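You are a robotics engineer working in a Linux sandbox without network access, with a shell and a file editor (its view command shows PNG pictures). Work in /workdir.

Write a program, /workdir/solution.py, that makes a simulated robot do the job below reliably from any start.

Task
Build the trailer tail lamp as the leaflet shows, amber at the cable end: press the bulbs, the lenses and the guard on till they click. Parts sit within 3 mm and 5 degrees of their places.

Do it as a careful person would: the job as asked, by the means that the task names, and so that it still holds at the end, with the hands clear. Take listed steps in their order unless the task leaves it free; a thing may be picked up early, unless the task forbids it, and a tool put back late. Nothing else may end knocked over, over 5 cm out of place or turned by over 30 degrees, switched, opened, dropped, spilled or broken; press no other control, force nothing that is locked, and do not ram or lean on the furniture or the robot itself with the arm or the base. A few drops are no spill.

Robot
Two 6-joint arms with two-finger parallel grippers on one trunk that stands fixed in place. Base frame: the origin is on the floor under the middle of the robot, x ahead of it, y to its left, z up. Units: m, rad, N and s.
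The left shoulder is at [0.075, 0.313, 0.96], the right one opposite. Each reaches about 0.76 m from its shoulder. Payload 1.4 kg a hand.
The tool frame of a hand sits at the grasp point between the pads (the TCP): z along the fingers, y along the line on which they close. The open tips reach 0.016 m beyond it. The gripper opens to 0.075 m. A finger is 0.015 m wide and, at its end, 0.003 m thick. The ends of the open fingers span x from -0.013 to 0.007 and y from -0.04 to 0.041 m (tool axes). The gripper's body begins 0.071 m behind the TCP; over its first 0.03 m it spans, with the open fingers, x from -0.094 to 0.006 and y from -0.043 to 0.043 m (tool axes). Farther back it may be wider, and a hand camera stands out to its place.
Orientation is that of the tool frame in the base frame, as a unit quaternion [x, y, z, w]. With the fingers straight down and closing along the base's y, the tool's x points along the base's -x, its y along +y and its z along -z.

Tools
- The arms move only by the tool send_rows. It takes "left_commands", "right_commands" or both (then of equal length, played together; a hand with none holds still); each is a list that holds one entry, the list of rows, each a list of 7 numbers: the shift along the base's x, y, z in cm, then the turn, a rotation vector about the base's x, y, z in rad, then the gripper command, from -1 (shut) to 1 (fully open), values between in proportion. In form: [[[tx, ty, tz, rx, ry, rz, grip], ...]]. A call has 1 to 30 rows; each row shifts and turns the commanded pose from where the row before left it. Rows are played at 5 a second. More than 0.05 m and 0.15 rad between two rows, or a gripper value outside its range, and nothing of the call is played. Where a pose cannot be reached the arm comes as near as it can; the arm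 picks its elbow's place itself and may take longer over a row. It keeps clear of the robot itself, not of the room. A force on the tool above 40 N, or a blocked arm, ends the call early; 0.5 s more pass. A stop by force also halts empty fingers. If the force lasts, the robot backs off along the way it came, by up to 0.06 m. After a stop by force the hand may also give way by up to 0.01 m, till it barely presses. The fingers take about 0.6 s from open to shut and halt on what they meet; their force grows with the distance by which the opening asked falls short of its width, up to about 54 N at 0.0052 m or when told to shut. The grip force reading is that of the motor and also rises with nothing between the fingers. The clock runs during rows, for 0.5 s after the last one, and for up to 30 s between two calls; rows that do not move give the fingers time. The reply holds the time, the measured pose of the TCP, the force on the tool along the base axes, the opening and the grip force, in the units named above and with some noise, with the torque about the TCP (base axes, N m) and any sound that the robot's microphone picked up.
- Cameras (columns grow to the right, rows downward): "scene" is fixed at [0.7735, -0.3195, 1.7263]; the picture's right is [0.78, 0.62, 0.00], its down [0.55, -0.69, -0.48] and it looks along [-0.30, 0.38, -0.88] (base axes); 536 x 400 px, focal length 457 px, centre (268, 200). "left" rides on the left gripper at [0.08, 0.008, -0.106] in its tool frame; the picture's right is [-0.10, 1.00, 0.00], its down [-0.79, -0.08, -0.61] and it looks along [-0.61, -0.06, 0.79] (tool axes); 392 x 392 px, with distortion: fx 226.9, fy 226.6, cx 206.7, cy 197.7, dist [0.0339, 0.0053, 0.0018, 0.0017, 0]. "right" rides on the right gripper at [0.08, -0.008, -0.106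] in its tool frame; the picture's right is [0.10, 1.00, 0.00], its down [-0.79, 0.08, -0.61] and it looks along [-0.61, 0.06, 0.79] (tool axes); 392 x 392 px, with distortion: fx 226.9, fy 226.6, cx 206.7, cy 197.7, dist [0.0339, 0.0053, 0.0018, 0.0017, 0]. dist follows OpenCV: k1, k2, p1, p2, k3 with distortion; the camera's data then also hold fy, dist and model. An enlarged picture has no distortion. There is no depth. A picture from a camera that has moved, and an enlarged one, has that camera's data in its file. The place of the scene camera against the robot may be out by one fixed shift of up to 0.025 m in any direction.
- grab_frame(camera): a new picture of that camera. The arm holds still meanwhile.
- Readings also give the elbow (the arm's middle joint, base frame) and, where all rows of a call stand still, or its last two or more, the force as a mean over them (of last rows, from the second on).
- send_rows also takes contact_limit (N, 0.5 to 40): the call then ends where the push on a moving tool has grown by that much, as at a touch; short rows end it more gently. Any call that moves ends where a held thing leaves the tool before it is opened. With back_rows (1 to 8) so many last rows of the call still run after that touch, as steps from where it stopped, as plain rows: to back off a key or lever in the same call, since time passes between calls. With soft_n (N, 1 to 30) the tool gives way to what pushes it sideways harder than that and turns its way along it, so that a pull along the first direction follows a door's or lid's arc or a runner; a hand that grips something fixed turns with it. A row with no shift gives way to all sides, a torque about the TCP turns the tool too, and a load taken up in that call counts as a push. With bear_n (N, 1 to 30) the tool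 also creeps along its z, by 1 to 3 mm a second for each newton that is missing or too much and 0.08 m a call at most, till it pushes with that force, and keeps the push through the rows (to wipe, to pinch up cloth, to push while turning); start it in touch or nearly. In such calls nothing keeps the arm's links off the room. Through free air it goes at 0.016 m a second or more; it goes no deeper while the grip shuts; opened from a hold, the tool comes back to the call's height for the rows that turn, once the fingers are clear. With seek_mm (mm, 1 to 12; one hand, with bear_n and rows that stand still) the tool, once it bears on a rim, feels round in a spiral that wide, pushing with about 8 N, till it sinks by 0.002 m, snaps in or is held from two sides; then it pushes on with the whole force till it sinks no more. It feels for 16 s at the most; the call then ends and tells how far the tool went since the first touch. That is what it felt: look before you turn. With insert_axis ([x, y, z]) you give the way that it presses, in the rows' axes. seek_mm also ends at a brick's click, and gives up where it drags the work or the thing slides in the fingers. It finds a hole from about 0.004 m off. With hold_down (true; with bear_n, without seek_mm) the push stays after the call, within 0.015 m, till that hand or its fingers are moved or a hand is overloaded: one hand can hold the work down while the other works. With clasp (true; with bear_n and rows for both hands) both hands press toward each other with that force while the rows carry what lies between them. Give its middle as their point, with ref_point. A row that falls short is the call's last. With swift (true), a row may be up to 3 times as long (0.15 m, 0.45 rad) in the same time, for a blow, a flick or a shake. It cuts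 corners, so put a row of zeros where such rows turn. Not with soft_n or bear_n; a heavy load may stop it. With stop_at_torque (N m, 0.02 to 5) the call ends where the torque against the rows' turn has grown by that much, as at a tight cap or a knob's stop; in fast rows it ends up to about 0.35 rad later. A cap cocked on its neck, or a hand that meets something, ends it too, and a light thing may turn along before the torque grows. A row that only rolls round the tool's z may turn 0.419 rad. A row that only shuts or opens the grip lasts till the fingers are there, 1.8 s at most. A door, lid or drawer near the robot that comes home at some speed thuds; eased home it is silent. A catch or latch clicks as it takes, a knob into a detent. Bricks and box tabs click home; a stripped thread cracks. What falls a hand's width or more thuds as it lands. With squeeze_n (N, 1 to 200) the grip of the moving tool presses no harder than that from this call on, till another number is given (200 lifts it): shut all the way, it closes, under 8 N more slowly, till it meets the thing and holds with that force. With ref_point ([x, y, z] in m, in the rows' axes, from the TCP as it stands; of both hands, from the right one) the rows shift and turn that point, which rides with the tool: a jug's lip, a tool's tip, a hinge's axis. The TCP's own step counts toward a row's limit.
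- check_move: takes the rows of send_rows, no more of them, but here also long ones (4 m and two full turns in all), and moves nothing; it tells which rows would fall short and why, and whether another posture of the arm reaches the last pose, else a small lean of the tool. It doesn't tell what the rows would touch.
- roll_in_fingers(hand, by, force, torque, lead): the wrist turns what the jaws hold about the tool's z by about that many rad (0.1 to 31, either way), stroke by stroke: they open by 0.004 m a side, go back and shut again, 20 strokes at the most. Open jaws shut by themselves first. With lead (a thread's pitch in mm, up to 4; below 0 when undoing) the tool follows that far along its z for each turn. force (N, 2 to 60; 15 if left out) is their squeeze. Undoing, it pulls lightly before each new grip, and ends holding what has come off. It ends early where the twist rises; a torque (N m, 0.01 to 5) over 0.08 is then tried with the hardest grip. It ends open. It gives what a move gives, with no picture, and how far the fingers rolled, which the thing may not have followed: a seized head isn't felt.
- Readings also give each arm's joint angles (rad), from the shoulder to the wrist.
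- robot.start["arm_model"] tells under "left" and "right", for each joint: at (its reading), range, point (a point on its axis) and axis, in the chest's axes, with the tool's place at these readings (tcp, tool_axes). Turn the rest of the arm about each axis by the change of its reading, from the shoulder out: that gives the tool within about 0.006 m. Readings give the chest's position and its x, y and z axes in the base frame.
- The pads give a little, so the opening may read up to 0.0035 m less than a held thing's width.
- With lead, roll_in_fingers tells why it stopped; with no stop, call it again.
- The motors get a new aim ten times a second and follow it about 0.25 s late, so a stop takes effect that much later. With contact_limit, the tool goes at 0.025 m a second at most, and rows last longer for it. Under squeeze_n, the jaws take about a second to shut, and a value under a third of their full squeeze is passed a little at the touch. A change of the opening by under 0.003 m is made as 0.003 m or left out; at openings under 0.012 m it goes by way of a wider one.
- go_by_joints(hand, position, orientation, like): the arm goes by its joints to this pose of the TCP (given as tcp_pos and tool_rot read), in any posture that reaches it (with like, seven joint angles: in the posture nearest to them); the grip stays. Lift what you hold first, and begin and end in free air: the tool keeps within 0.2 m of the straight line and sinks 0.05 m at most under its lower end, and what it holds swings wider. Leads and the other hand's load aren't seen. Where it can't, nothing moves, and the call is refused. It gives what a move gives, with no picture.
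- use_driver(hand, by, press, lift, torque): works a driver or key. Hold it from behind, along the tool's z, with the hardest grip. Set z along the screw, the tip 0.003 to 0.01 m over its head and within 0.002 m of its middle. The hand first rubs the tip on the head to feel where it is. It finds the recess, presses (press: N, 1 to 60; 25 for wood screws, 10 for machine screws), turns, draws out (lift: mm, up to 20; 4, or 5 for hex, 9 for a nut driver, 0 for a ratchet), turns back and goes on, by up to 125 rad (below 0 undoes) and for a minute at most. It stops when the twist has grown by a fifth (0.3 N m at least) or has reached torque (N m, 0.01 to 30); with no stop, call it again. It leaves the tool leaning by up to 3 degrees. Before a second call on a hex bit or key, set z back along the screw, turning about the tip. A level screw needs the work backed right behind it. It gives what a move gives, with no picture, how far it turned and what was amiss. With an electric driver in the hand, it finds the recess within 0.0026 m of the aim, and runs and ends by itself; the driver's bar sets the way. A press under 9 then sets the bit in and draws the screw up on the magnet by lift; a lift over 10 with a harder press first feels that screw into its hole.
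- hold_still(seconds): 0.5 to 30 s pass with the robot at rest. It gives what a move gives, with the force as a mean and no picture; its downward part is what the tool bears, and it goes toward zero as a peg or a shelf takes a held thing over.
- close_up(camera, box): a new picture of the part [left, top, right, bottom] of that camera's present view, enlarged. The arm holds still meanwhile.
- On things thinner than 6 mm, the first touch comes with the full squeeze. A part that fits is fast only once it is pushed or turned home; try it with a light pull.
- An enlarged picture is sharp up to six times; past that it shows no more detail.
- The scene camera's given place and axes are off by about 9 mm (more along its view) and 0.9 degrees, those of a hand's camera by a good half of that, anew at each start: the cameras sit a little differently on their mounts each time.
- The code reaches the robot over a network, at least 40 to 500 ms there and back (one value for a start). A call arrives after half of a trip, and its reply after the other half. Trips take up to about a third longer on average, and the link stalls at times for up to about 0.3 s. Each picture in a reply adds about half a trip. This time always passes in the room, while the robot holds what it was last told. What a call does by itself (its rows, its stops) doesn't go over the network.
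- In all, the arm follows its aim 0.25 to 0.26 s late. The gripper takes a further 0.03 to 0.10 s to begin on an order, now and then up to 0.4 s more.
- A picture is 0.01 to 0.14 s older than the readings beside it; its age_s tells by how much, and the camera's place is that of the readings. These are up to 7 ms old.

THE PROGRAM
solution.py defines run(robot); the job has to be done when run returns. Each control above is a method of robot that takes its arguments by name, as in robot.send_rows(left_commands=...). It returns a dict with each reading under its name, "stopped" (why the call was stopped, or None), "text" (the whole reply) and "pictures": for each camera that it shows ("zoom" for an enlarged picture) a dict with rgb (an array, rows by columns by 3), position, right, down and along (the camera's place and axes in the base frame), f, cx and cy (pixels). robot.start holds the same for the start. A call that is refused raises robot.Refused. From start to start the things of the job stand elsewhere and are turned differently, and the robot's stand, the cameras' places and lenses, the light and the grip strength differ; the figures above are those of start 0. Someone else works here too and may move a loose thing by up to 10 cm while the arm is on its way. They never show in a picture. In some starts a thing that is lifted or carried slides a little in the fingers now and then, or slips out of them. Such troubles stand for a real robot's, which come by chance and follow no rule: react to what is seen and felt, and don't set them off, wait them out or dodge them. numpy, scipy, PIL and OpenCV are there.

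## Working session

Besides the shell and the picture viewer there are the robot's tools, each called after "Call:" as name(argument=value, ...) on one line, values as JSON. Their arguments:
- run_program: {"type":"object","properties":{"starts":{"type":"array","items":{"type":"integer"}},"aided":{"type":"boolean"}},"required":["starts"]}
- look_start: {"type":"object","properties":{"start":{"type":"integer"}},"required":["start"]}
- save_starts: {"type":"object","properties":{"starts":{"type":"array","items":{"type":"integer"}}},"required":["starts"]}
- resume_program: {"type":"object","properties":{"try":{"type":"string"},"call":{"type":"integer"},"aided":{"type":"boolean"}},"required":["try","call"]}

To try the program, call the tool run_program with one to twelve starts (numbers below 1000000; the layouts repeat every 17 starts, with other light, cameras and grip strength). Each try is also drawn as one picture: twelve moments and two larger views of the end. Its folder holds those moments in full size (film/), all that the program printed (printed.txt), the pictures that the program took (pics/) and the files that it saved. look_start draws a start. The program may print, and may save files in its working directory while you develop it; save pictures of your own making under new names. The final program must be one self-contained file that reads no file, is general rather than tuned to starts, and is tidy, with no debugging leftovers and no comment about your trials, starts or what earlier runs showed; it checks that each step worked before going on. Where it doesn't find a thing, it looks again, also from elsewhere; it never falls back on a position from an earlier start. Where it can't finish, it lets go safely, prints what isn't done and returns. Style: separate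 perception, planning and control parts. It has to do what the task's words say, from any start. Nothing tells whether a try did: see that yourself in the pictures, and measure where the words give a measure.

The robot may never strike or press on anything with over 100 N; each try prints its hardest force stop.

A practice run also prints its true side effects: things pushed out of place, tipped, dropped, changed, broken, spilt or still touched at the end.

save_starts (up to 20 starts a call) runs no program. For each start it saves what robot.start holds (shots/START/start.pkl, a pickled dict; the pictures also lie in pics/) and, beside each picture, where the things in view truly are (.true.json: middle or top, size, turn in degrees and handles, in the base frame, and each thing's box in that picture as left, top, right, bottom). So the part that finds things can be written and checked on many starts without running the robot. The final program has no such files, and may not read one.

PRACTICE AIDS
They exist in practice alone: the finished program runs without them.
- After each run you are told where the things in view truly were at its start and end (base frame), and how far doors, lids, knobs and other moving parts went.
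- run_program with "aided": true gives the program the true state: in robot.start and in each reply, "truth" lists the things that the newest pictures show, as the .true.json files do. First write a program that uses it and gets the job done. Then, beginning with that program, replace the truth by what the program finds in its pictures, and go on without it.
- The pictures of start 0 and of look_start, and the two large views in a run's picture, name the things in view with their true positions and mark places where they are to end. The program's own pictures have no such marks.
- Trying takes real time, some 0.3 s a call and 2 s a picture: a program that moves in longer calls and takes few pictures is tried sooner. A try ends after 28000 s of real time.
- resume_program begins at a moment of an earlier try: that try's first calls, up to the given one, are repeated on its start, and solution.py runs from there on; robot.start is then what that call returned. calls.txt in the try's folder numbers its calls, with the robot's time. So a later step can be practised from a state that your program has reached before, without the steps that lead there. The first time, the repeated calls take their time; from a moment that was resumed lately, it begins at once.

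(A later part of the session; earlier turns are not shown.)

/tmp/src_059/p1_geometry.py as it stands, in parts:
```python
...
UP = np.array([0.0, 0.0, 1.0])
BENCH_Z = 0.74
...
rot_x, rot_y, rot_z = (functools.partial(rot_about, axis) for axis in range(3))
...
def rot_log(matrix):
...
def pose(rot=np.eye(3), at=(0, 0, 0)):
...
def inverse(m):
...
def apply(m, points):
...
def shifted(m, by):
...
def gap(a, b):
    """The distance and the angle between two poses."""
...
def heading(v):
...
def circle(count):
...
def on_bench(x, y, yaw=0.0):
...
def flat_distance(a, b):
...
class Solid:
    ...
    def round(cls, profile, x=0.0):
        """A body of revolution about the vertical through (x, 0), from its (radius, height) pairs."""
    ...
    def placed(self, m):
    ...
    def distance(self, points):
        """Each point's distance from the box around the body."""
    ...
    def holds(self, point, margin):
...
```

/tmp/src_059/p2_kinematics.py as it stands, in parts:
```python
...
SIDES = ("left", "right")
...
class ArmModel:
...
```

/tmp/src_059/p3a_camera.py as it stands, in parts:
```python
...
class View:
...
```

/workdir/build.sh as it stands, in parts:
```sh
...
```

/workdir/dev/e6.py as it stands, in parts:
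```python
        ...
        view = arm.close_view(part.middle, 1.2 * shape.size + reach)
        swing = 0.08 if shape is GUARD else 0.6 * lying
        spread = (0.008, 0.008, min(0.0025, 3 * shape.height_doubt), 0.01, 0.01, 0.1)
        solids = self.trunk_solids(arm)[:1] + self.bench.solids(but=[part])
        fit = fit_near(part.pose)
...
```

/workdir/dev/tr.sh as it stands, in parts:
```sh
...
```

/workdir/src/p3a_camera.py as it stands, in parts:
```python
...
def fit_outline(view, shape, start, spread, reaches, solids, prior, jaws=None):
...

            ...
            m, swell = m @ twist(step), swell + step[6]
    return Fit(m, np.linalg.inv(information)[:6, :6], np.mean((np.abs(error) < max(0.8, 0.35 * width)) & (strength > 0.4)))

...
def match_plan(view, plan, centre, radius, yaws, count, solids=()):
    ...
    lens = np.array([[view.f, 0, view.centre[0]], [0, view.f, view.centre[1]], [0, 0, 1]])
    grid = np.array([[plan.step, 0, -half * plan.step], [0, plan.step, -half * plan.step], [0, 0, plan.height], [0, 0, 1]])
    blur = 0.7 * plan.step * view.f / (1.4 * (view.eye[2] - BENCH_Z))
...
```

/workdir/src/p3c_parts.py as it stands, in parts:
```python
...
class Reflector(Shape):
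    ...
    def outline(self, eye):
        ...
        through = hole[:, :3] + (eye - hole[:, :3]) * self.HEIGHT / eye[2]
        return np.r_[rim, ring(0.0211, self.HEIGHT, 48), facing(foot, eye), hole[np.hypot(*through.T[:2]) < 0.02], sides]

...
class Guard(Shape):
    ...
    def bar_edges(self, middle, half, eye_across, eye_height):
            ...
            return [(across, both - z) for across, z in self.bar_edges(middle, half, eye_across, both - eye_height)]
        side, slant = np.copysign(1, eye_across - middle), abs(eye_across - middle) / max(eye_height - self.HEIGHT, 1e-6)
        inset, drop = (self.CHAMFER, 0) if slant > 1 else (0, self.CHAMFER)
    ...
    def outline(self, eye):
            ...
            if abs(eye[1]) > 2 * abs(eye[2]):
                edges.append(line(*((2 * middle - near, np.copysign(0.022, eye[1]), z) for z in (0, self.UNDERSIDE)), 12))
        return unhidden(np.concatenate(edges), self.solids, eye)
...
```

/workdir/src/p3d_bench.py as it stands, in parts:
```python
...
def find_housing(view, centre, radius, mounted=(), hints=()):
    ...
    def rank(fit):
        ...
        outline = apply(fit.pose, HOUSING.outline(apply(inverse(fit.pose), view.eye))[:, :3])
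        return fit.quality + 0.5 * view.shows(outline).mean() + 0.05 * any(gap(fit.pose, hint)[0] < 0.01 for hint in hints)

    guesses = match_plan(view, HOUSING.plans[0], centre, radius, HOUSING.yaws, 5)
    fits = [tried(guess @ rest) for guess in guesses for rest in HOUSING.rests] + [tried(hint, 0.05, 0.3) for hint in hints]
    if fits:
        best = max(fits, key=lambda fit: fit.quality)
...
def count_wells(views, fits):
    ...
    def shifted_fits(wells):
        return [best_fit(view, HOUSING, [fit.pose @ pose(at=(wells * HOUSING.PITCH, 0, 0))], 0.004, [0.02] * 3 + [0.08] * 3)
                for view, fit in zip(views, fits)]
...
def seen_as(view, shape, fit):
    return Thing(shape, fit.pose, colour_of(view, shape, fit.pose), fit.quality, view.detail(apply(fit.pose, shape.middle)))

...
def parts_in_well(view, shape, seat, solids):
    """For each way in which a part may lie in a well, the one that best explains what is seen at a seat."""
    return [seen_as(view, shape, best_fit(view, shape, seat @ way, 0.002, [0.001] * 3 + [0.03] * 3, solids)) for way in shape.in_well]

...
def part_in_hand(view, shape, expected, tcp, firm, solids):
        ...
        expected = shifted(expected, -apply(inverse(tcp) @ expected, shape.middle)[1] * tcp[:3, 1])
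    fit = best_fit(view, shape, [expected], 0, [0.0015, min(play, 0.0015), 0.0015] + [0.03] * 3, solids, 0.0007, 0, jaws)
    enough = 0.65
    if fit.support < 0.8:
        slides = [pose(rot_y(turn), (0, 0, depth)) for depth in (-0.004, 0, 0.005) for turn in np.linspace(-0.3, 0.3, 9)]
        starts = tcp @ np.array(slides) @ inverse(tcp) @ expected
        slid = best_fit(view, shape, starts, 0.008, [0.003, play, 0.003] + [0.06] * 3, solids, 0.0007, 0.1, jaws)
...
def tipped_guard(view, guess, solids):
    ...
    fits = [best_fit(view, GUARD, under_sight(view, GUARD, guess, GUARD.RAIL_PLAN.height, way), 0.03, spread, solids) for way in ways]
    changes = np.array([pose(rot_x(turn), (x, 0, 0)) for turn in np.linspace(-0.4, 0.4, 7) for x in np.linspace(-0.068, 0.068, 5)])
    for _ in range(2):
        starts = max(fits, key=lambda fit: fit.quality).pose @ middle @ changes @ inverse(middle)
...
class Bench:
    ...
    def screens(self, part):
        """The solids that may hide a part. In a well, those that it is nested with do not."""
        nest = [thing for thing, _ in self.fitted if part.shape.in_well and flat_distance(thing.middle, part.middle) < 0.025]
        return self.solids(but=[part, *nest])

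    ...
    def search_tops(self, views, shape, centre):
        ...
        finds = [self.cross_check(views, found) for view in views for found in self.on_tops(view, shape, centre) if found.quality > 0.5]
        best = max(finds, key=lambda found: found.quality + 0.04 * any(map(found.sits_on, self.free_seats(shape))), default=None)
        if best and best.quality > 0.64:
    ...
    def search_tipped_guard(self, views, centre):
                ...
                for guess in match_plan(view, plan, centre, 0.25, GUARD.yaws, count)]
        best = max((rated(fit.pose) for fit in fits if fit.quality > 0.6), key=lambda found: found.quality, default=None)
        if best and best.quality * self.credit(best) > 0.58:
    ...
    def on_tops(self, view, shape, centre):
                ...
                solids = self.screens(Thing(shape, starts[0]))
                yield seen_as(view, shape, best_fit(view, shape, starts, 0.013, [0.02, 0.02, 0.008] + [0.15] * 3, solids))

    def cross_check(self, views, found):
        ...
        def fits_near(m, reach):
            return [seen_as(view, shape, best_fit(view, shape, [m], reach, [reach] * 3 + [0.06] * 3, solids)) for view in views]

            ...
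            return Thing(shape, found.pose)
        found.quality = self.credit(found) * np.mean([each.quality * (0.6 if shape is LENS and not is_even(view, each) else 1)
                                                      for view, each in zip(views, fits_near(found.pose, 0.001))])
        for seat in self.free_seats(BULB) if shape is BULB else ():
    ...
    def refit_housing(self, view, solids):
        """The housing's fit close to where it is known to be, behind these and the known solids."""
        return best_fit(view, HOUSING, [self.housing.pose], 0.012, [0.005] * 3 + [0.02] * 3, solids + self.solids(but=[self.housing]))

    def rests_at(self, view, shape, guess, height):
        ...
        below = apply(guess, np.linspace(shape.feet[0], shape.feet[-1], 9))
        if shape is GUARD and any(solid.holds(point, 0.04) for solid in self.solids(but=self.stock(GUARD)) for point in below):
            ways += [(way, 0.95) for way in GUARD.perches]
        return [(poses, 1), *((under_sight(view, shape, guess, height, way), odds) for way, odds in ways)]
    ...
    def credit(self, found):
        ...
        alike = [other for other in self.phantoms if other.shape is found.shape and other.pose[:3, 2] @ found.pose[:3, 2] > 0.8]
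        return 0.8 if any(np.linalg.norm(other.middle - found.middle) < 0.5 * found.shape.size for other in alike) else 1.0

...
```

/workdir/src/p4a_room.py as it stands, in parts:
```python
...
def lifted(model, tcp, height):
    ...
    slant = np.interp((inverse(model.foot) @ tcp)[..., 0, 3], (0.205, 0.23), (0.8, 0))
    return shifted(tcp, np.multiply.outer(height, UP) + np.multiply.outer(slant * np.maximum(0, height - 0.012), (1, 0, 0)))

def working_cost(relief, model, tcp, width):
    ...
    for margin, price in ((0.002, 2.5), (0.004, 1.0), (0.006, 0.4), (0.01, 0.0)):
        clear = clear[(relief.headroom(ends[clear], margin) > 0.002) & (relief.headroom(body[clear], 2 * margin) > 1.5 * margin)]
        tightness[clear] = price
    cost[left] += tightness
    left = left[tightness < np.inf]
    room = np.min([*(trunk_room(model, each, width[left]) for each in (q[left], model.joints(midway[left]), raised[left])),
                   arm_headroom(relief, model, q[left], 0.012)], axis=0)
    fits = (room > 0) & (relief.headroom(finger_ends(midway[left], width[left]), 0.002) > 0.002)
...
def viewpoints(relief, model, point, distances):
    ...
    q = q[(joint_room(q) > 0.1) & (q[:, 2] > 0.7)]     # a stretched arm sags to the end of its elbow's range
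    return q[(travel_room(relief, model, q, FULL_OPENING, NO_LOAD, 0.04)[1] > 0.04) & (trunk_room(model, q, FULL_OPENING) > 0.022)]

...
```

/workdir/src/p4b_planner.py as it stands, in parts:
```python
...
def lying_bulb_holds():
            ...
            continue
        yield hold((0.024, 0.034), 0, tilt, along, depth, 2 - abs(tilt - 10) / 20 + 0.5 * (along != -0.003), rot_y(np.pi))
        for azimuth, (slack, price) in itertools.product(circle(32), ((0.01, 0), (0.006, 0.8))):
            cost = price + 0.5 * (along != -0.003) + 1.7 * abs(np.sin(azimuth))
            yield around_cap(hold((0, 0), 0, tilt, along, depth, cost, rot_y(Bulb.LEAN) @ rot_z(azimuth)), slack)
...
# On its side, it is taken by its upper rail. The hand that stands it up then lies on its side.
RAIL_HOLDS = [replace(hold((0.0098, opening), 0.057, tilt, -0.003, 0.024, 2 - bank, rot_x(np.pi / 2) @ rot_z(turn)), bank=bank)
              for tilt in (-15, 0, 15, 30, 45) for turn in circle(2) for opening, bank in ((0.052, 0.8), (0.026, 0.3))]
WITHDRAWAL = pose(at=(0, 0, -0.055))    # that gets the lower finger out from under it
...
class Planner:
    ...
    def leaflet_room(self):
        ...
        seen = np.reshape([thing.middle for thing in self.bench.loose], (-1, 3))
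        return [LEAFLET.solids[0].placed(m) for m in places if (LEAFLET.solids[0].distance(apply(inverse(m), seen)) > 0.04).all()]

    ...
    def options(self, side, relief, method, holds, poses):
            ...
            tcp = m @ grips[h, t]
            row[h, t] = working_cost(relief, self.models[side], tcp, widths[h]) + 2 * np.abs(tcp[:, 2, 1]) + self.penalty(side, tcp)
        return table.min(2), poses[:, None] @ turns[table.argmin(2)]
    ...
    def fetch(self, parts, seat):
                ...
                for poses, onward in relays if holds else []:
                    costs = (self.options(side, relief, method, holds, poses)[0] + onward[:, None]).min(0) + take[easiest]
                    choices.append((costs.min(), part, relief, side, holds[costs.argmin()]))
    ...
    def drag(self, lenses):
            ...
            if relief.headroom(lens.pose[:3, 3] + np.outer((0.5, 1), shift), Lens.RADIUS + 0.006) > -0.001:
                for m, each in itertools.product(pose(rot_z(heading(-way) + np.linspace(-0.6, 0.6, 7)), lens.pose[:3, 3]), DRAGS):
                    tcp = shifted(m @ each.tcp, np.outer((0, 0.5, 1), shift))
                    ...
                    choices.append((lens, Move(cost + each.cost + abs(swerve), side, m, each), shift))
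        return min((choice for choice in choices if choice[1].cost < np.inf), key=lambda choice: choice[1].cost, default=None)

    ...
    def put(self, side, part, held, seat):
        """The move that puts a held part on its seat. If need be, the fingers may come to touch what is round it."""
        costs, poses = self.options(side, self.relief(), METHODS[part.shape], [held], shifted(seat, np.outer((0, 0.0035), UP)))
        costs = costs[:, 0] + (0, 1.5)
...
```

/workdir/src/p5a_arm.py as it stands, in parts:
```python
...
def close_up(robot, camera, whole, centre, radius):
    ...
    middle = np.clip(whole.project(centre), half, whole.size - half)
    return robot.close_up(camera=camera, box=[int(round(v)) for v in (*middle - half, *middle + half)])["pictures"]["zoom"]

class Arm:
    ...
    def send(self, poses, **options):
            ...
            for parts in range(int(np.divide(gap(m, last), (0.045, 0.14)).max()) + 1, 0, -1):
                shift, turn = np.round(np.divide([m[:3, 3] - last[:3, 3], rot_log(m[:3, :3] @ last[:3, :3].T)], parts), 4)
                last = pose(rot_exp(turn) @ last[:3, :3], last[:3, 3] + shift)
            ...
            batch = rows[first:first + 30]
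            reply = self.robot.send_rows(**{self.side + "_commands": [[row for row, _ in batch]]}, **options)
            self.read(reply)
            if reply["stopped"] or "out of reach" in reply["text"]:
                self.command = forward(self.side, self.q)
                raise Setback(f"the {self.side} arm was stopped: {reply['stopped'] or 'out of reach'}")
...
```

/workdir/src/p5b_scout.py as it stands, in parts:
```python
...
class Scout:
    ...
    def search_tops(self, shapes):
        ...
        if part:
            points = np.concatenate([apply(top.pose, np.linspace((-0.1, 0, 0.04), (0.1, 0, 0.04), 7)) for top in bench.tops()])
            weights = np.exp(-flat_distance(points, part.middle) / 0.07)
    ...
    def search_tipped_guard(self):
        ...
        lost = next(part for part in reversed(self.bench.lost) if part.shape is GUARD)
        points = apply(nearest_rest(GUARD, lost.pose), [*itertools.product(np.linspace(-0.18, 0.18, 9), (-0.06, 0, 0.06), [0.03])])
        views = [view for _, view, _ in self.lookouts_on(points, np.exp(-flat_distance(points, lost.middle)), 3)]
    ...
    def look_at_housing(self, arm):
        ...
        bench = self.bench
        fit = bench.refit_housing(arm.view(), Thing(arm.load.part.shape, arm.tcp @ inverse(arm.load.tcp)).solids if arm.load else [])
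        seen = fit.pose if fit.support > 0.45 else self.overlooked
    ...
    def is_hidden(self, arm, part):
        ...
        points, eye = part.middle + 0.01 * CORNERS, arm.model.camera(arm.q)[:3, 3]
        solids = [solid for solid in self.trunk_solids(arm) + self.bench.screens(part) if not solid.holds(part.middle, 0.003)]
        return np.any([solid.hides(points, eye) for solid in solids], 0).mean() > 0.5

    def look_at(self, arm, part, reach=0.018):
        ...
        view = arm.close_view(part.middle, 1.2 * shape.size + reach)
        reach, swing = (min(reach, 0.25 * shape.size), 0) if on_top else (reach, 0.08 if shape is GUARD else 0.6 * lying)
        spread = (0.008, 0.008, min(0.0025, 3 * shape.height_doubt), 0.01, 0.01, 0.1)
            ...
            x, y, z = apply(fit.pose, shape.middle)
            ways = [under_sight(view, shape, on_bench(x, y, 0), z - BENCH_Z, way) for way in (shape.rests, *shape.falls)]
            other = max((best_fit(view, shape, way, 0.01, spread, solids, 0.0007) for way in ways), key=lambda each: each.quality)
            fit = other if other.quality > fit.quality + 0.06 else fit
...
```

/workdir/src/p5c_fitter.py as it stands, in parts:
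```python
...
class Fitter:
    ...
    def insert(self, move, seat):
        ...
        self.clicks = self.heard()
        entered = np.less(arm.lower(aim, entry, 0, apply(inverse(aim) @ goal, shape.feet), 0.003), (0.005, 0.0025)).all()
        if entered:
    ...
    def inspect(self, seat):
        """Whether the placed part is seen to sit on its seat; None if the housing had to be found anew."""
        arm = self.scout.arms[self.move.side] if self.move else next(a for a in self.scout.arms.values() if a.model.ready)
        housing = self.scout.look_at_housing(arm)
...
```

```bash
cd /workdir; cp -r src /tmp/src_063; cat src/p*.py | awk '{n=length($0)} n>120{a++} n>125{b++} n>130{c++} END{print a,b,c,NR}'; grep -n "Refused" src/*.py; python3 -m pyflakes --version 2>&1 | head -1; cat src/p*.py > /tmp/all.py; python3 - <<'E'
import ast,re,collections
s=open('/tmp/all.py').read();t=ast.parse(s)
names=collections.Counter(re.findall(r'[A-Za-z_]\w*',s))
for n in ast.walk(t):
    if isinstance(n,(ast.FunctionDef,ast.ClassDef)) and names[n.name]<2: print('unused def',n.name)
    if isinstance(n,ast.Name) and isinstance(n.ctx,ast.Store) and names[n.id]<2: print('unused',n.id,n.lineno)
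    if isinstance(n,ast.Attribute) and isinstance(n.ctx,ast.Store) and names[n.attr]<2: print('unused attr',n.attr)
    if isinstance(n,ast.FunctionDef):
        loads={x.id for x in ast.walk(n) if isinstance(x,ast.Name) and isinstance(x.ctx,ast.Load)}
        for a in n.args.args:
            if a.arg not in loads and a.arg not in('self','cls'): print('arg',n.name,a.arg)
        for x in ast.walk(n):
            if isinstance(x,ast.Name) and isinstance(x.ctx,ast.Store) and x.id not in loads and x.id!='_': print('local',n.name,x.id)
print([i for i,m in enumerate(re.finditer(r'\n\n\n\n',s))], len(re.findall(r'[^\n]\n\n# =====',s)))
E
```

```text
89 42 12 2662
python3.13: No module named pyflakes
arg edge_doubt points
arg outline eye
arg edge_doubt points
[0, 1] 0
```

```bash
cd /workdir/runs; for d in 0[3-6]*_start*; do [ -f $d/trace.txt ] || continue; n=${d:0:3}; case $n in 033|034|038|044|045|046|050|059|063) ;; *) continue;; esac; python3 - $d <<'E'
import sys,re
d=sys.argv[1];L=[re.sub(' +',' ',l).strip() for l in open(d+'/trace.txt')]
for i,l in enumerate(L):
    if 'TEXT' in l and 'left the tool' in l:
        part=[x for x in L[:i] if '=== FIT' in x][-1].split()[3]
        f=[x for x in L[:i] if 'FETCH' in x or 'CLEAR' in x][-1]; p=[x for x in L[:i] if re.search('FETCH|PUT|LAY|ASIDE',x)][-1]
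        g=lambda x:(x.split()[0],x.split()[1],re.sub(r'[. ]+',' ',re.search(r'at \[([^\]]*)',x).group(1)).strip()) if ' at ' in x else x[:20]
        done='built' in open(d+'/printed.txt').read()
        print(d[:3],d[9:],part,l.split()[0],re.search(r'row \d+',l).group(),re.findall(r'heard: \w+',' '.join(L[i:i+4])),g(f),g(p) if p!=f else '','OK' if done else 'FAIL')
E
done
```

```text
034 63 bulb 289 row 29 ['heard: thud'] ('276', 'FETCH', '273 50 752') ('288', 'LAY', '315 341 752') OK
038 66 reflector 95 row 5 [] ('81', 'FETCH', '352 473 740') ('94', 'PUT', '468 52 769') FAIL
038 66 guard 742 row 30 ['heard: thud'] ('703', 'FETCH', '531 147 740') ('741', 'PUT', '385 112 761') FAIL
038 76 bulb 403 row 24 [] ('386', 'FETCH', '337 124 752') ('402', 'LAY', '413 -8 752') OK
046 108 bulb 205 row 7 ['heard: crash'] ('192', 'FETCH', '312 -320 773') ('204', 'PUT', '454 -213 794') FAIL
050 111 reflector 90 row 7 [] ('69', 'FETCH', '309 241 740') ('83', 'PUT', '440 160 769') FAIL
050 111 reflector 309 row 5 [] ('278', 'FETCH', '323 249 740') ('302', 'PUT', '440 161 769') FAIL
050 113 bulb 208 row 15 ['heard: crash'] ('198', 'FETCH', '206 -294 752')  FAIL
050 118 guard 683 row 13 [] ('663', 'FETCH', '455 117 740')  OK
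059 121 guard 712 row 15 [] ('692', 'FETCH', '571 97 740')  OK
059 125 guard 625 row 4 [] ('602', 'FETCH', '586 -299 740') ('624', 'PUT', '458 -318 761') OK
063 138 bulb 408 row 6 [] ('397', 'FETCH', '386 -16 752')  OK
```

```bash
cd /workdir/dev; for a in "046_start108 196 215" "050_start113 198 216" "034_start63 286 300" "038_start76 400 412" "063_start138 404 416"; do echo "== $a"; W=140 ./tr.sh $a | grep -E "LOST|TEXT|FETCH|PUT|LAY|in hand"; done; ls ../runs/046_start108 | head -20; grep -E "^20[3-8] " ../runs/046_start108/calls.txt
```

```text
== 046_start108 196 215
 204 in hand [1.7 -0.1 0.8 -56.9 -22.2 10.5]
 204 PUT right cost 0.0 tilt 15 az -81 at [454 -213 794] w 24
 205 TEXT ['stopped in row 7 (right hand): the held thing left the tool; the commanded pose is now the measured one']
 205 !!! LOST bulb [317.8 -308.7 867.4]
 206 TEXT ['heard: crash']
== 050_start113 198 216
 198 FETCH right cost 4.0 tilt -19 az -2 at [206 -294 752] w 24
 208 TEXT ['heard: crash', 'stopped in row 15 (right hand): the held thing left the tool; the commanded pose is now the measured one']
 208 !!! LOST bulb [224.6 -294.4 802.2]
== 034_start63 286 300
 288 in hand [1.6 -0.9 0.9 2 6.6 -18.4]
 288 PUT left cost inf tilt -15 az -107 at [448 5 794] w 38
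 288 LAY left cost 3.6 tilt 25 az 82 at [315 341 752] w 38
 289 TEXT ['heard: thud', 'stopped in row 29 (left hand): the held thing left the tool; the commanded pose is now the measured one']
 289 PUT left cost inf tilt -15 az -107 at [448 5 794] w 38
 289 LAY left cost 3.8 tilt 1 az 15 at [315 341 752] w 38
 292 in hand [1.6 -0.9 0.9 2 6.6 -18.4]
 298 FETCH left cost 0.3 tilt -28 az -90 at [315 341 752] w 24
== 038_start76 400 412
 402 in hand [0.4 -0.2 2.3 4.4 -9 3.1]
 402 PUT right cost inf tilt 11 az -177 at [403 120 794] w 40
 402 LAY right cost 3.3 tilt 5 az -41 at [413 -8 752] w 40
 403 TEXT ['stopped in row 24 (right hand): the held thing left the tool; the commanded pose is now the measured one']
 403 PUT right cost inf tilt 11 az -177 at [403 120 794] w 40
 403 LAY right cost 3.4 tilt 9 az -10 at [553 -148 752] w 40
 405 in hand [0 0 0 0 0 0]
 405 !!! LOST bulb [559.2 -155.6 827.8]
== 063_start138 404 416
 408 TEXT ['stopped in row 6 (right hand): the held thing left the tool; the commanded pose is now the measured one']
 408 PUT right cost inf tilt -15 az -99 at [536 -26 794] w 38
 408 LAY right cost 3.2 tilt 25 az 22 at [528 -170 752] w 38
 411 in hand [0.5 -0 -0.8 -4.2 -0.2 -1.8]
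calls.txt
ck
film
film.png
log.pkl
pics
printed.txt
solution.py
trace.txt
203 539.1 s send_rows
204 539.6 s close_up
205 543.1 s send_rows
206 544.6 s send_rows
207 550.5 s send_rows
208 551.0 s close_up
```

```bash
cd /workdir; cat > dev/wrap.py <<'E'
import glob,io,tokenize,ast,sys
LIM=120
def once(src):
    lines=src.split('\n');toks=list(tokenize.generate_tokens(io.StringIO(src).readline));st=[];c={};fs=0
    for k,t in enumerate(toks):
        r=t.start[0]
        if t.type==tokenize.FSTRING_START: fs+=1
        if t.type==tokenize.FSTRING_END: fs-=1
        if not fs and len(lines[r-1])>LIM and st and t.type!=tokenize.COMMENT and lines[r-1][:t.start[1]].strip() and '  #' not in lines[r-1]:
            p=toks[k-1];kind=None
            if t.string=='for': kind=0
            elif t.string in('if','or') : kind=1
            elif t.string in('and','else'): kind=1.5
            elif p.string==',' and t.type!=tokenize.NL and not any(x.string=='for' for x in toks[k-6:k]): kind=2
            elif t.string=='+': kind=3
            if kind is not None:
                a=lines[r-1][:t.start[1]].rstrip();b=' '*st[-1]+lines[r-1][t.start[1]:]
                if len(a)<=LIM and len(b)<=LIM: c.setdefault(r,[]).append((len(st)*10+kind*2+abs(len(a)-95)/40,a,b))
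        if t.type==tokenize.OP and t.string in '([{': st.append(t.end[1])
        elif t.type==tokenize.OP and t.string in ')]}': st.pop()
    for r in sorted(c,reverse=True):
        _,a,b=min(c[r]);lines[r-1:r]=[a,b];print(a);print(b)
    return '\n'.join(lines)
for f in sorted(glob.glob('/workdir/src/p*.py')):
    s=open(f).read();n=once(s);assert ast.dump(ast.parse(s))==ast.dump(ast.parse(n));open(f,'w').write(n)
E
python3 dev/wrap.py | cut -c1-121 > /tmp/wrapped.txt; wc -l /tmp/wrapped.txt; awk 'length($0)>120{print substr(FILENAME,5,3) ":" FNR ":" $0}' src/p*.py
```

```text
142 /tmp/wrapped.txt
p3a:201:    m, stiffness, swell = start, np.eye(7), 0.0     # the seventh unknown: how far outside the outline the edges seem to be
p3a:208:        outward = np.sign(((pixels - view.project(apply(m, shape.middle))) * normals).sum(1)) * shape.edge_doubt(points) * scale
p3a:242:    """Slides a shape's outline along the picture's axes by up to reach, in steps of pitch; gives the best pose and its merit."""
p3a:264:    """Slides a shape from each of several poses, and fits it from the two that do best. The middle one is ahead by favour.
p3d:255:        """Notes that things may no longer be where they were. Till they are seen again, the hands still keep off them."""
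p3d:294:        """Takes in the guard at that lean on which several views agree best. One view may show it leaning the wrong way."""
p3d:327:        """What one view suggests of parts of this shape that lie in wells, or any way up on the housing or the block."""
p3d:340:        """A find, placed and rated by all the views that show it. Among the housing's many edges, one view proves little."""
p4b:75:    """Holds at these heights for a part that is on its side or upside down. The nearer to upright they bring it, the better."""
p4b:174:        """For each pose of a part (all lying alike) and each hold: the least cost, and the part's pose turned to suit."""
p4b:256:        """A far lens, the move that sets shut fingers on it, and the shift that draws it nearer; None if there is none."""
p4b:310:        """The move that lets a held part go just over the bench, as nearly at rest as the hold allows; None if there is none."""
p5a:38:    """An enlarged picture of a ball about centre; whole is the camera's present view, or one taken from the same place."""
p5a:139:        sway[1] = min(0, way[-1, 1] - way[1, 1] - 0.05)     # near full stretch the shoulder hardly turns on the way down
p5a:180:        """Pushes straight down with a point that rides with the hand, ever harder till there is a click; then eases off."""
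p5b:74:        whole, solids = self.scene_view(self.robot.start["pictures"]["scene"]), self.robot_solids() + bench.solids(but=[guard])
p5b:173:        """Looks at weighted points from up to count places. For each: the arm, its view, and the middle of what it is aimed at."""
p5b:239:        if fit.quality < 0.8 and shape is not GUARD and not on_top:    # it may point another way, or be nearer or farther
```

```bash
cd /workdir; sed -E 's/^ +/ /' /tmp/wrapped.txt | awk 'NR%2==1{a=substr($0,length($0)-38)} NR%2==0{print a " ⏎" substr($0,1,45)}'
```

```text
ep], [0, plan.step, -half * plan.step], ⏎ [0, 0, plan.height], [0, 0, 1]])
hrink - 0.5).astype(int) + EDGE_BORDER, ⏎ normals, signs):
(m, np.linalg.inv(information)[:6, :6], ⏎ np.mean((np.abs(error) < max(0.8, 0.35 * wid
mn) for column in points[corners].T]).T ⏎ for s in (marks, marks + 1e-4))
ile["cx"], tile["cy"])) * f / tile["f"] ⏎ for tile in tiles]
), (-0.022, 0.022), self.TOP, (24, 6)), ⏎ tabs[np.abs(tabs[:, 0]) > 0.106]]
0322, self.RIM, 28, -1, x), eye, -0.1), ⏎ facing(ring(0.0287, self.RIM, 28, 1, x), eye
[1]), z) for z in (0, self.UNDERSIDE)), ⏎ 12))
[line((x, -0.022, z), (x, 0.022, z), 8) ⏎ for x, z in self.bar_edges(middle, 0.003, *e
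de * half, self.HEIGHT - self.CHAMFER), ⏎ (middle - side * (half - inset), self.HEIGHT
middle) / max(eye_height - self.HEIGHT, ⏎ 1e-6)
.03, 0), (0.01, -0.065), (0.01, 0.065), ⏎ (0.016, -0.11), (0.016, 0.11))]
 hole[np.hypot(*through.T[:2]) < 0.02], ⏎ sides]
 found.middle) < 0.5 * found.shape.size ⏎ for other in alike) else 1.0
ike = [other for other in self.phantoms ⏎ if other.shape is found.shape and other.pose
d in self.solids(but=self.stock(GUARD)) ⏎ for point in below):
pose], 0.012, [0.005] * 3 + [0.02] * 3, ⏎ solids + self.solids(but=[self.housing]))
n([each.quality * (0.6 if shape is LENS ⏎ and not is_even(view, each) else 1)
ach, [reach] * 3 + [0.06] * 3, solids)) ⏎ for view in views]
 yield seen_as(view, shape, ⏎ best_fit(view, shape, starts, 0.013, [0.02, 
iew, plan, centre, 0.2, shape.yaws, 30) ⏎ if self.is_over_tops(guess[:3, 3])]
 0.6), key=lambda found: found.quality, ⏎ default=None)
(view, guess, solids) for view in views ⏎ for plan, count in ((GUARD.plans[0], 4), (GU
ound.sits_on, self.free_seats(shape))), ⏎ default=None)
s_check(views, found) for view in views ⏎ for found in self.on_tops(view, shape, centr
lf.try_guess(view, shape, solids, *way) ⏎ for way in self.rests_at(view, shape, guess,
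 nest = [thing ⏎ for thing, _ in self.fitted if part.shape.in
 return [kind for kind in STOCK ⏎ if sum(thing.quality >= least_quality for th
) for turn in np.linspace(-0.4, 0.4, 7) ⏎ for x in np.linspace(-0.068, 0.068, 5)])
LAN.height, way), 0.03, spread, solids) ⏎ for way in ways]
depth)) for depth in (-0.004, 0, 0.005) ⏎ for turn in np.linspace(-0.3, 0.3, 9)]
in(play, 0.0015), 0.0015] + [0.03] * 3, ⏎ solids, 0.0007, 0, jaws)
np.outer(*[unit(point - view.eye)] * 2) ⏎ for view, point in zip(views, points)])
002, [0.001] * 3 + [0.03] * 3, solids)) ⏎ for way in shape.in_well]
of(view, shape, fit.pose), fit.quality, ⏎ view.detail(apply(fit.pose, shape.middle)))
ose(at=(wells * HOUSING.PITCH, 0, 0))], ⏎ 0.004, [0.02] * 3 + [0.08] * 3)
OUSING.rests] + [tried(hint, 0.05, 0.3) ⏎ for hint in hints]
.05 * any(gap(fit.pose, hint)[0] < 0.01 ⏎ for hint in hints)
3, 0.04), np.arange(-0.76, 0.77, 0.04), ⏎ [BENCH_Z + 0.02])])
elief, model, q, FULL_OPENING, NO_LOAD, ⏎ 0.04)[1] > 0.04) & (trunk_room(model, q, FUL
ngs[:straight - 1], rungs[1:straight]), ⏎ price(rungs[straight - 1:-1], rungs[straight
[*(trunk_room(model, each, width[left]) ⏎ for each in (q[left], model.joints(midway[le
 0.002) & (relief.headroom(body[clear], ⏎ 2 * margin) > 1.5 * margin)]
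 return shifted(tcp, ⏎ np.multiply.outer(height, UP) + np.multiply.
-0.1), (0.107, -0.12), (0.087, -0.135)) ⏎ for y in (-0.021, 0, 0.021))])
turingElement(cv2.MORPH_CROSS, (3, 3)), ⏎ iterations=steps // 2)
.relief(), METHODS[part.shape], [held], ⏎ shifted(seat, np.outer((0, 0.0035), UP)))
self.bench.parts_near(part.middle, 0.1) ⏎ if other not in parts and self.take(part, bu
nf), key=lambda choice: choice[1].cost, ⏎ default=None)
ing(-way) + np.linspace(-0.6, 0.6, 7)), ⏎ lens.pose[:3, 3]), DRAGS):
(side, relief, method, holds, poses)[0] ⏎ + onward[:, None]).min(0) + take[easiest]
ng_cost(relief, self.models[side], tcp, ⏎ widths[h]) + 2 * np.abs(tcp[:, 2, 1]) + self
 return [LEAFLET.solids[0].placed(m) ⏎ for m in places if (LEAFLET.solids[0].distan
for rim in ((0.02, 0), (0.002, 180)))], ⏎ [], circle(72)),
 (0.026, 0.022)), (84, 0.012), (84, 0)) ⏎ for roll in (-1, 1)]
 bank, rot_x(np.pi / 2) @ rot_z(turn)), ⏎ bank=bank)
t - 10) / 20 + 0.5 * (along != -0.003), ⏎ rot_y(np.pi))
else 0.0065, 0.016, 0.015 * tilt, lean) ⏎ for tilt in (8, 18, 30, 42)]
g(m[:3, :3] @ last[:3, :3].T)], parts), ⏎ 4)
 return robot.close_up(camera=camera, ⏎ box=[int(round(v)) for v in (*middle - half,
ape, way, 0.01, spread, solids, 0.0007) ⏎ for way in ways), key=lambda each: each.qual
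e, on_bench(x, y, 0), z - BENCH_Z, way) ⏎ for way in (shape.rests, *shape.falls)]
e.size), 0) if on_top else (reach, 0.08 ⏎ if shape is GUARD else 0.6 * lying)
 solids = [solid ⏎ for solid in self.trunk_solids(arm) + self.b
arm.tcp @ inverse(arm.load.tcp)).solids ⏎ if arm.load else [])
= apply(nearest_rest(GUARD, lost.pose), ⏎ [*itertools.product(np.linspace(-0.18, 0.18,
ce((-0.1, 0, 0.04), (0.1, 0, 0.04), 7)) ⏎ for top in bench.tops()])
, _ in self.bench.missing(SURE * early) ⏎ if shape in shapes and (shape is not LEAFLET
elf.move.side] if self.move else next(a ⏎ for a in self.scout.arms.values() if a.model
verse(aim) @ goal, shape.feet), 0.003), ⏎ (0.005, 0.0025)).all()
 for arm in sorted(scout.arms.values(), ⏎ key=lambda arm: flat_distance(ARM_FOOT[arm.s
```

```bash
cd /workdir/dev; cat > ws.py <<'E'
import glob,re
def sub(f,a,b):
    "whitespace-insensitive replace"
    f=glob.glob(f'/workdir/src/{f}*.py')[0];s=open(f).read()
    m=list(re.finditer(r'\s+'.join(map(re.escape,a.split())),s));assert len(m)==1,(len(m),a)
    open(f,'w').write(s[:m[0].start()]+b+s[m[0].end():])
E
cat > e.py <<'E'
from ws import *
sub('p3a','m, stiffness, swell = start, np.eye(7), 0.0 # the seventh unknown: how far outside the outline the edges seem to be','''m, stiffness = start, np.eye(7)
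    swell = 0.0     # the seventh unknown: how far outside the outline the edges seem to be''')
sub('p3a','outward = np.sign(((pixels - view.project(apply(m, shape.middle))) * normals).sum(1)) * shape.edge_doubt(points) * scale','''from_middle = pixels - view.project(apply(m, shape.middle))
        outward = np.sign((from_middle * normals).sum(1)) * shape.edge_doubt(points) * scale''')
sub('p3a',"Slides a shape's outline along the picture's axes by up to reach, in steps of pitch; gives the best pose and its merit.","Slides a shape along the picture's axes by up to reach, in steps of pitch: the best pose and its merit.")
sub('p3a','''that do best. The middle one is ahead by favour. jaws:''','''that do best.

    favour: the head start of the middle one of these poses.
    jaws:''')
sub('p3a','grid = np.array([[plan.step, 0, -half * plan.step], [0, plan.step, -half * plan.step], [0, 0, plan.height], [0, 0, 1]])','''corner = -half * plan.step
    grid = np.array([[plan.step, 0, corner], [0, plan.step, corner], [0, 0, plan.height], [0, 0, 1]])''')
sub('p3a','merit = 0 for (u, v), (nx, ny), sign in zip(np.round((pixels + 0.5) * shrink - 0.5).astype(int) + EDGE_BORDER, normals, signs):','''merit, cells = 0, np.round((pixels + 0.5) * shrink - 0.5).astype(int) + EDGE_BORDER
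    for (u, v), (nx, ny), sign in zip(cells, normals, signs):''')
sub('p3a','return Fit(m, np.linalg.inv(information)[:6, :6], np.mean((np.abs(error) < max(0.8, 0.35 * width)) & (strength > 0.4)))','''on_edge = (np.abs(error) < max(0.8, 0.35 * width)) & (strength > 0.4)
    return Fit(m, np.linalg.inv(information)[:6, :6], on_edge.mean())''')
sub('p3c','edges.append(line(*((2 * middle - near, np.copysign(0.022, eye[1]), z) for z in (0, self.UNDERSIDE)), 12))','''far_corner = (2 * middle - near, np.copysign(0.022, eye[1]))
                edges.append(line((*far_corner, 0), (*far_corner, self.UNDERSIDE), 12))''')
sub('p3c','side, slant = np.copysign(1, eye_across - middle), abs(eye_across - middle) / max(eye_height - self.HEIGHT, 1e-6)','''side = np.copysign(1, eye_across - middle)
        slant = abs(eye_across - middle) / max(eye_height - self.HEIGHT, 1e-6)''')
sub('p3c','return np.r_[rim, ring(0.0211, self.HEIGHT, 48), facing(foot, eye), hole[np.hypot(*through.T[:2]) < 0.02], sides]','''hole = hole[np.hypot(*through.T[:2]) < 0.02]
        return np.r_[rim, ring(0.0211, self.HEIGHT, 48), facing(foot, eye), hole, sides]''')
sub('p3d','return 0.8 if any(np.linalg.norm(other.middle - found.middle) < 0.5 * found.shape.size for other in alike) else 1.0','''refuted = any(np.linalg.norm(other.middle - found.middle) < 0.5 * found.shape.size for other in alike)
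        return 0.8 if refuted else 1.0''')
sub('p3d','if shape is GUARD and any(solid.holds(point, 0.04) for solid in self.solids(but=self.stock(GUARD)) for point in below):','''if shape is GUARD and any(solid.holds(point, 0.04)
                                  for solid in self.solids(but=self.stock(GUARD)) for point in below):''')
sub('p3d','return best_fit(view, HOUSING, [self.housing.pose], 0.012, [0.005] * 3 + [0.02] * 3, solids + self.solids(but=[self.housing]))','''solids = solids + self.solids(but=[self.housing])
        return best_fit(view, HOUSING, [self.housing.pose], 0.012, [0.005] * 3 + [0.02] * 3, solids)''')
sub('p3d','''found.quality = self.credit(found) * np.mean([each.quality * (0.6 if shape is LENS and not is_even(view, each) else 1)
 for view, each in zip(views, fits_near(found.pose, 0.001))])''','''ratings = [each.quality * (0.6 if shape is LENS and not is_even(view, each) else 1)
                   for view, each in zip(views, fits_near(found.pose, 0.001))]
        found.quality = self.credit(found) * np.mean(ratings)''')
sub('p3d','return [seen_as(view, shape, best_fit(view, shape, [m], reach, [reach] * 3 + [0.06] * 3, solids)) for view in views]','''spread = [reach] * 3 + [0.06] * 3
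            return [seen_as(view, shape, best_fit(view, shape, [m], reach, spread, solids)) for view in views]''')
sub('p3d','yield seen_as(view, shape, best_fit(view, shape, starts, 0.013, [0.02, 0.02, 0.008] + [0.15] * 3, solids))','''fit = best_fit(view, shape, starts, 0.013, [0.02, 0.02, 0.008] + [0.15] * 3, solids)
                yield seen_as(view, shape, fit)''')
sub('p3d','best = max((rated(fit.pose) for fit in fits if fit.quality > 0.6), key=lambda found: found.quality, default=None)','''finds = [rated(fit.pose) for fit in fits if fit.quality > 0.6]
        best = max(finds, key=lambda found: found.quality, default=None)''')
sub('p3d','best = max(finds, key=lambda found: found.quality + 0.04 * any(map(found.sits_on, self.free_seats(shape))), default=None)','''seats = self.free_seats(shape)
        best = max(finds, key=lambda found: found.quality + 0.04 * any(map(found.sits_on, seats)), default=None)''')
sub('p3d','nest = [thing for thing, _ in self.fitted if part','''nest = [thing for thing, _ in self.fitted
                if part''')
sub('p3d','changes = np.array([pose(rot_x(turn), (x, 0, 0)) for turn in np.linspace(-0.4, 0.4, 7) for x in','''changes = np.array([pose(rot_x(turn), (x, 0, 0))
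                        for turn in np.linspace(-0.4, 0.4, 7) for x in''')
sub('p3d','slides = [pose(rot_y(turn), (0, 0, depth)) for depth in (-0.004, 0, 0.005) for turn','''slides = [pose(rot_y(turn), (0, 0, depth))
                  for depth in (-0.004, 0, 0.005) for turn''')
sub('p3d','fit = best_fit(view, shape, [expected], 0, [0.0015, min(play, 0.0015), 0.0015] + [0.03] * 3, solids, 0.0007, 0, jaws)','''spread = [0.0015, min(play, 0.0015), 0.0015] + [0.03] * 3
    fit = best_fit(view, shape, [expected], 0, spread, solids, 0.0007, 0, jaws)''')
sub('p3d','return [seen_as(view, shape, best_fit(view, shape, seat @ way, 0.002, [0.001] * 3 + [0.03] * 3, solids)) for way in shape.in_well]','''spread = [0.001] * 3 + [0.03] * 3
    return [seen_as(view, shape, best_fit(view, shape, seat @ way, 0.002, spread, solids)) for way in shape.in_well]''')
sub('p3d','return Thing(shape, fit.pose, colour_of(view, shape, fit.pose), fit.quality, view.detail(apply(fit.pose, shape.middle)))','''detail = view.detail(apply(fit.pose, shape.middle))
    return Thing(shape, fit.pose, colour_of(view, shape, fit.pose), fit.quality, detail)''')
sub('p3d','''return [best_fit(view, HOUSING, [fit.pose @ pose(at=(wells * HOUSING.PITCH, 0, 0))], 0.004, [0.02] * 3 + [0.08] * 3)''','''shift = pose(at=(wells * HOUSING.PITCH, 0, 0))
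        return [best_fit(view, HOUSING, [fit.pose @ shift], 0.004, [0.02] * 3 + [0.08] * 3)''')
sub('p3d','for rest in HOUSING.rests] + [tried(hint, 0.05, 0.3) for hint in hints]','''for rest in HOUSING.rests]
    fits += [tried(hint, 0.05, 0.3) for hint in hints]''')
sub('p3d','return fit.quality + 0.5 * view.shows(outline).mean() + 0.05 * any(gap(fit.pose, hint)[0] < 0.01 for hint in hints)','''hinted = any(gap(fit.pose, hint)[0] < 0.01 for hint in hints)
        return fit.quality + 0.5 * view.shows(outline).mean() + 0.05 * hinted''')
sub('p3d','Notes that things may no longer be where they were. Till they are seen again, the hands still keep off them.','Notes that things may have moved. Till they are seen again, the hands still keep off their places.')
sub('p3d','Takes in the guard at that lean on which several views agree best. One view may show it leaning the wrong way.','Takes in the guard at the lean on which several views agree. One may show it leaning the wrong way.')
sub('p3d','What one view suggests of parts of this shape that lie in wells, or any way up on the housing or the block.','What one view suggests of such parts in the wells, or any way up on the housing or the block.')
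sub('p3d',"A find, placed and rated by all the views that show it. Among the housing's many edges, one view proves little.","A find, placed and rated by all views that show it. Among the housing's many edges, one proves little.")
sub('p4a','return q[(travel_room(relief, model, q, FULL_OPENING, NO_LOAD, 0.04)[1] > 0.04) & (trunk_room(model, q, FULL_OPENING) > 0.022)]','''safe_room = travel_room(relief, model, q, FULL_OPENING, NO_LOAD, 0.04)[1]
    return q[(safe_room > 0.04) & (trunk_room(model, q, FULL_OPENING) > 0.022)]''')
sub('p4a','''room = np.min([*(trunk_room(model, each, width[left]) for each in (q[left], model.joints(midway[left]), raised[left])),
 arm_headroom(relief, model, q[left], 0.012)], axis=0)''','''rooms = [trunk_room(model, each, width[left]) for each in (q[left], model.joints(midway[left]), raised[left])]
    room = np.min([*rooms, arm_headroom(relief, model, q[left], 0.012)], axis=0)''')
sub('p4a','clear = clear[(relief.headroom(ends[clear], margin) > 0.002) & (relief.headroom(body[clear], 2 * margin) > 1.5 * margin)]','''clear = clear[(relief.headroom(ends[clear], margin) > 0.002)
                      & (relief.headroom(body[clear], 2 * margin) > 1.5 * margin)]''')
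sub('p4a','return shifted(tcp, np.multiply.outer(height, UP) + np.multiply.outer(slant * np.maximum(0, height - 0.012), (1, 0, 0)))','''ahead = slant * np.maximum(0, height - 0.012)
    return shifted(tcp, np.multiply.outer(height, UP) + np.multiply.outer(ahead, (1, 0, 0)))''')
sub('p4b','costs, poses = self.options(side, self.relief(), METHODS[part.shape], [held], shifted(seat, np.outer((0, 0.0035), UP)))','''seats = shifted(seat, np.outer((0, 0.0035), UP))
        costs, poses = self.options(side, self.relief(), METHODS[part.shape], [held], seats)''')
sub('p4b','''for m, each in itertools.product(pose(rot_z(heading(-way) + np.linspace(-0.6, 0.6, 7)), lens.pose[:3, 3]), DRAGS):''','''poses = pose(rot_z(heading(-way) + np.linspace(-0.6, 0.6, 7)), lens.pose[:3, 3])
                for m, each in itertools.product(poses, DRAGS):''')
sub('p4b','''return min((choice for choice in choices if choice[1].cost < np.inf), key=lambda choice: choice[1].cost, default=None)''','''possible = [choice for choice in choices if choice[1].cost < np.inf]
        return min(possible, key=lambda choice: choice[1].cost, default=None)''')
sub('p4b','costs = (self.options(side, relief, method, holds, poses)[0] + onward[:, None]).min(0) + take[easiest]','''lay = self.options(side, relief, method, holds, poses)[0]
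                    costs = (lay + onward[:, None]).min(0) + take[easiest]''')
sub('p4b','''row[h, t] = working_cost(relief, self.models[side], tcp, widths[h]) + 2 * np.abs(tcp[:, 2, 1]) + self.penalty(side, tcp)''','''row[h, t] = (working_cost(relief, self.models[side], tcp, widths[h])
                         + 2 * np.abs(tcp[:, 2, 1]) + self.penalty(side, tcp))''')
sub('p4b','return [LEAFLET.solids[0].placed(m) for m in places if (LEAFLET.solids[0].distance(apply(inverse(m), seen)) > 0.04).all()]','''body = LEAFLET.solids[0]
        return [body.placed(m) for m in places if (body.distance(apply(inverse(m), seen)) > 0.04).all()]''')
sub('p4b','''RAIL_HOLDS = [replace(hold((0.0098, opening), 0.057, tilt, -0.003, 0.024, 2 - bank, rot_x(np.pi / 2) @ rot_z(turn)), bank=bank)
 for tilt in (-15, 0, 15, 30, 45) for turn in circle(2) for opening, bank in ((0.052, 0.8), (0.026, 0.3))]''','''RAIL_HOLDS = [replace(hold((0.0098, opening), 0.057, tilt, -0.003, 0.024, 2 - bank, lean), bank=bank)
              for tilt in (-15, 0, 15, 30, 45) for lean in rot_x(np.pi / 2) @ rot_z(circle(2))
              for opening, bank in ((0.052, 0.8), (0.026, 0.3))]''')
sub('p4b','yield hold((0.024, 0.034), 0, tilt, along, depth, 2 - abs(tilt - 10) / 20 + 0.5 * (along != -0.003), rot_y(np.pi))','''at_edge = 0.5 * (along != -0.003)
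        yield hold((0.024, 0.034), 0, tilt, along, depth, 2 - abs(tilt - 10) / 20 + at_edge, rot_y(np.pi))''')
sub('p4b','cost = price + 0.5 * (along != -0.003) +','cost = price + at_edge +')
sub('p4b','Holds at these heights for a part that is on its side or upside down. The nearer to upright they bring it, the better.','Holds at these heights for a part on its side or upside down. The more upright they can set it, the better.')
sub('p4b',"For each pose of a part (all lying alike) and each hold: the least cost, and the part's pose turned to suit.","For each pose of a part (all lying alike) and each hold: the least cost, and that pose turned to suit.")
sub('p4b','A far lens, the move that sets shut fingers on it, and the shift that draws it nearer; None if there is none.','A far lens, the move that sets shut fingers on it, and the shift that draws it nearer; or None.')
sub('p4b','as nearly at rest as the hold allows; None if there is none.','as nearly at rest as the hold allows; or None.')
sub('p5a','''shift, turn = np.round(np.divide([m[:3, 3] - last[:3, 3], rot_log(m[:3, :3] @ last[:3, :3].T)], parts), 4)''','''rest = [m[:3, 3] - last[:3, 3], rot_log(m[:3, :3] @ last[:3, :3].T)]
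                shift, turn = np.round(np.divide(rest, parts), 4)''')
sub('p5a','''return robot.close_up(camera=camera, box=[int(round(v)) for v in (*middle - half, *middle + half)])["pictures"]["zoom"]''','''box = [int(round(v)) for v in (*middle - half, *middle + half)]
    return robot.close_up(camera=camera, box=box)["pictures"]["zoom"]''')
sub('p5a',"whole is the camera's present view, or one taken from the same place.","whole is a view from where the camera is now.")
sub('p5a','sway[1] = min(0, way[-1, 1] - way[1, 1] - 0.05) # near full stretch the shoulder hardly turns on the way down','sway[1] = min(0, way[-1, 1] - way[1, 1] - 0.05)     # near full stretch the way down hardly turns the shoulder')
sub('p5a','Pushes straight down with a point that rides with the hand, ever harder till there is a click; then eases off.','Pushes straight down with a point of the hand, ever harder till there is a click; then eases off.')
sub('p5a','''reply = self.robot.send_rows(**{self.side + "_commands": [[row for row, _ in batch]]}, **options)''','''try:
                reply = self.robot.send_rows(**{self.side + "_commands": [[row for row, _ in batch]]}, **options)
            except self.robot.Refused as refusal:
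                raise Setback(f"the {self.side} arm's rows were refused: {refusal}") from refusal''')
sub('p5b','whole, solids = self.scene_view(self.robot.start["pictures"]["scene"]), self.robot_solids() + bench.solids(but=[guard])','''whole = self.scene_view(self.robot.start["pictures"]["scene"])
        solids = self.robot_solids() + bench.solids(but=[guard])''')
sub('p5b','Looks at weighted points from up to count places. For each: the arm, its view, and the middle of what it is aimed at.','Looks at weighted points from up to count places. For each: the arm, its view, and the point aimed at.')
sub('p5b','''if fit.quality < 0.8 and shape is not GUARD and not on_top: # it may point another way, or be nearer or farther''','''if fit.quality < 0.8 and shape is not GUARD and not on_top:     # it may be turned, nearer or farther''')
sub('p5b','''ways = [under_sight(view, shape, on_bench(x, y, 0), z - BENCH_Z, way) for way in (shape.rests, *shape.falls)]
 other = max((best_fit(view, shape, way, 0.01, spread, solids, 0.0007) for way in ways), key=lambda each: each.quality)''','''ways = [under_sight(view, shape, on_bench(x, y), z - BENCH_Z, way) for way in (shape.rests, *shape.falls)]
            fits = [best_fit(view, shape, way, 0.01, spread, solids, 0.0007) for way in ways]
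            other = max(fits, key=lambda each: each.quality)''')
sub('p5b','reach, swing = (min(reach, 0.25 * shape.size), 0) if on_top else (reach, 0.08 if shape is GUARD else 0.6 * lying)','''swing = 0.08 if shape is GUARD else 0.6 * lying
        if on_top:
            reach, swing = min(reach, 0.25 * shape.size), 0''')
sub('p5b','solids = [solid for solid in self.trunk_solids(arm) + self.bench.screens(part) if not','''solids = [solid for solid in self.trunk_solids(arm) + self.bench.screens(part)
                  if not''')
sub('p5b','fit = bench.refit_housing(arm.view(), Thing(arm.load.part.shape, arm.tcp @ inverse(arm.load.tcp)).solids if arm.load else [])','''held = Thing(arm.load.part.shape, arm.tcp @ inverse(arm.load.tcp)).solids if arm.load else []
        fit = bench.refit_housing(arm.view(), held)''')
sub('p5b','points = apply(nearest_rest(GUARD, lost.pose), [*itertools.product(np.linspace(-0.18, 0.18, 9), (-0.06, 0, 0.06), [0.03])])','''around = [*itertools.product(np.linspace(-0.18, 0.18, 9), (-0.06, 0, 0.06), [0.03])]
        points = apply(nearest_rest(GUARD, lost.pose), around)''')
sub('p5b','points = np.concatenate([apply(top.pose, np.linspace((-0.1, 0, 0.04), (0.1, 0, 0.04), 7)) for top in bench.tops()])','''along = np.linspace((-0.1, 0, 0.04), (0.1, 0, 0.04), 7)
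            points = np.concatenate([apply(top.pose, along) for top in bench.tops()])''')
sub('p5c','arm = self.scout.arms[self.move.side] if self.move else next(a for a in self.scout.arms.values() if a.model.ready)','''arms = self.scout.arms
        arm = arms[self.move.side] if self.move else next(each for each in arms.values() if each.model.ready)''')
sub('p5c','entered = np.less(arm.lower(aim, entry, 0, apply(inverse(aim) @ goal, shape.feet), 0.003), (0.005, 0.0025)).all()','''sideways, above = arm.lower(aim, entry, 0, apply(inverse(aim) @ goal, shape.feet), 0.003)
        entered = sideways < 0.005 and above < 0.0025''')
sub('p6','for arm in sorted(scout.arms.values(), key=lambda arm: flat_distance(ARM_FOOT[arm.side], scout.bench.housing.middle)): persist(lambda: scout.calibrate(arm), tries=2)','''for side in sorted(SIDES, key=lambda each: flat_distance(ARM_FOOT[each], scout.bench.housing.middle)):
            persist(lambda: scout.calibrate(scout.arms[side]), tries=2)''')
E
python3 e.py; cd ..; awk 'length($0)>120{print substr(FILENAME,5,3) ":" FNR ":" $0}' src/p*.py; python3 - <<'E'
import glob
for k,f in enumerate(sorted(glob.glob('/workdir/src/p*.py'))):
    s=open(f).read().strip('\n')+'\n';open(f,'w').write(('\n\n' if k else '')+s)
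E
./build.sh; grep -n -i -E "trial|start [0-9]|earlier run|debug|TODO|practice" src/p*.py
```

```text
2860 solution.py
```

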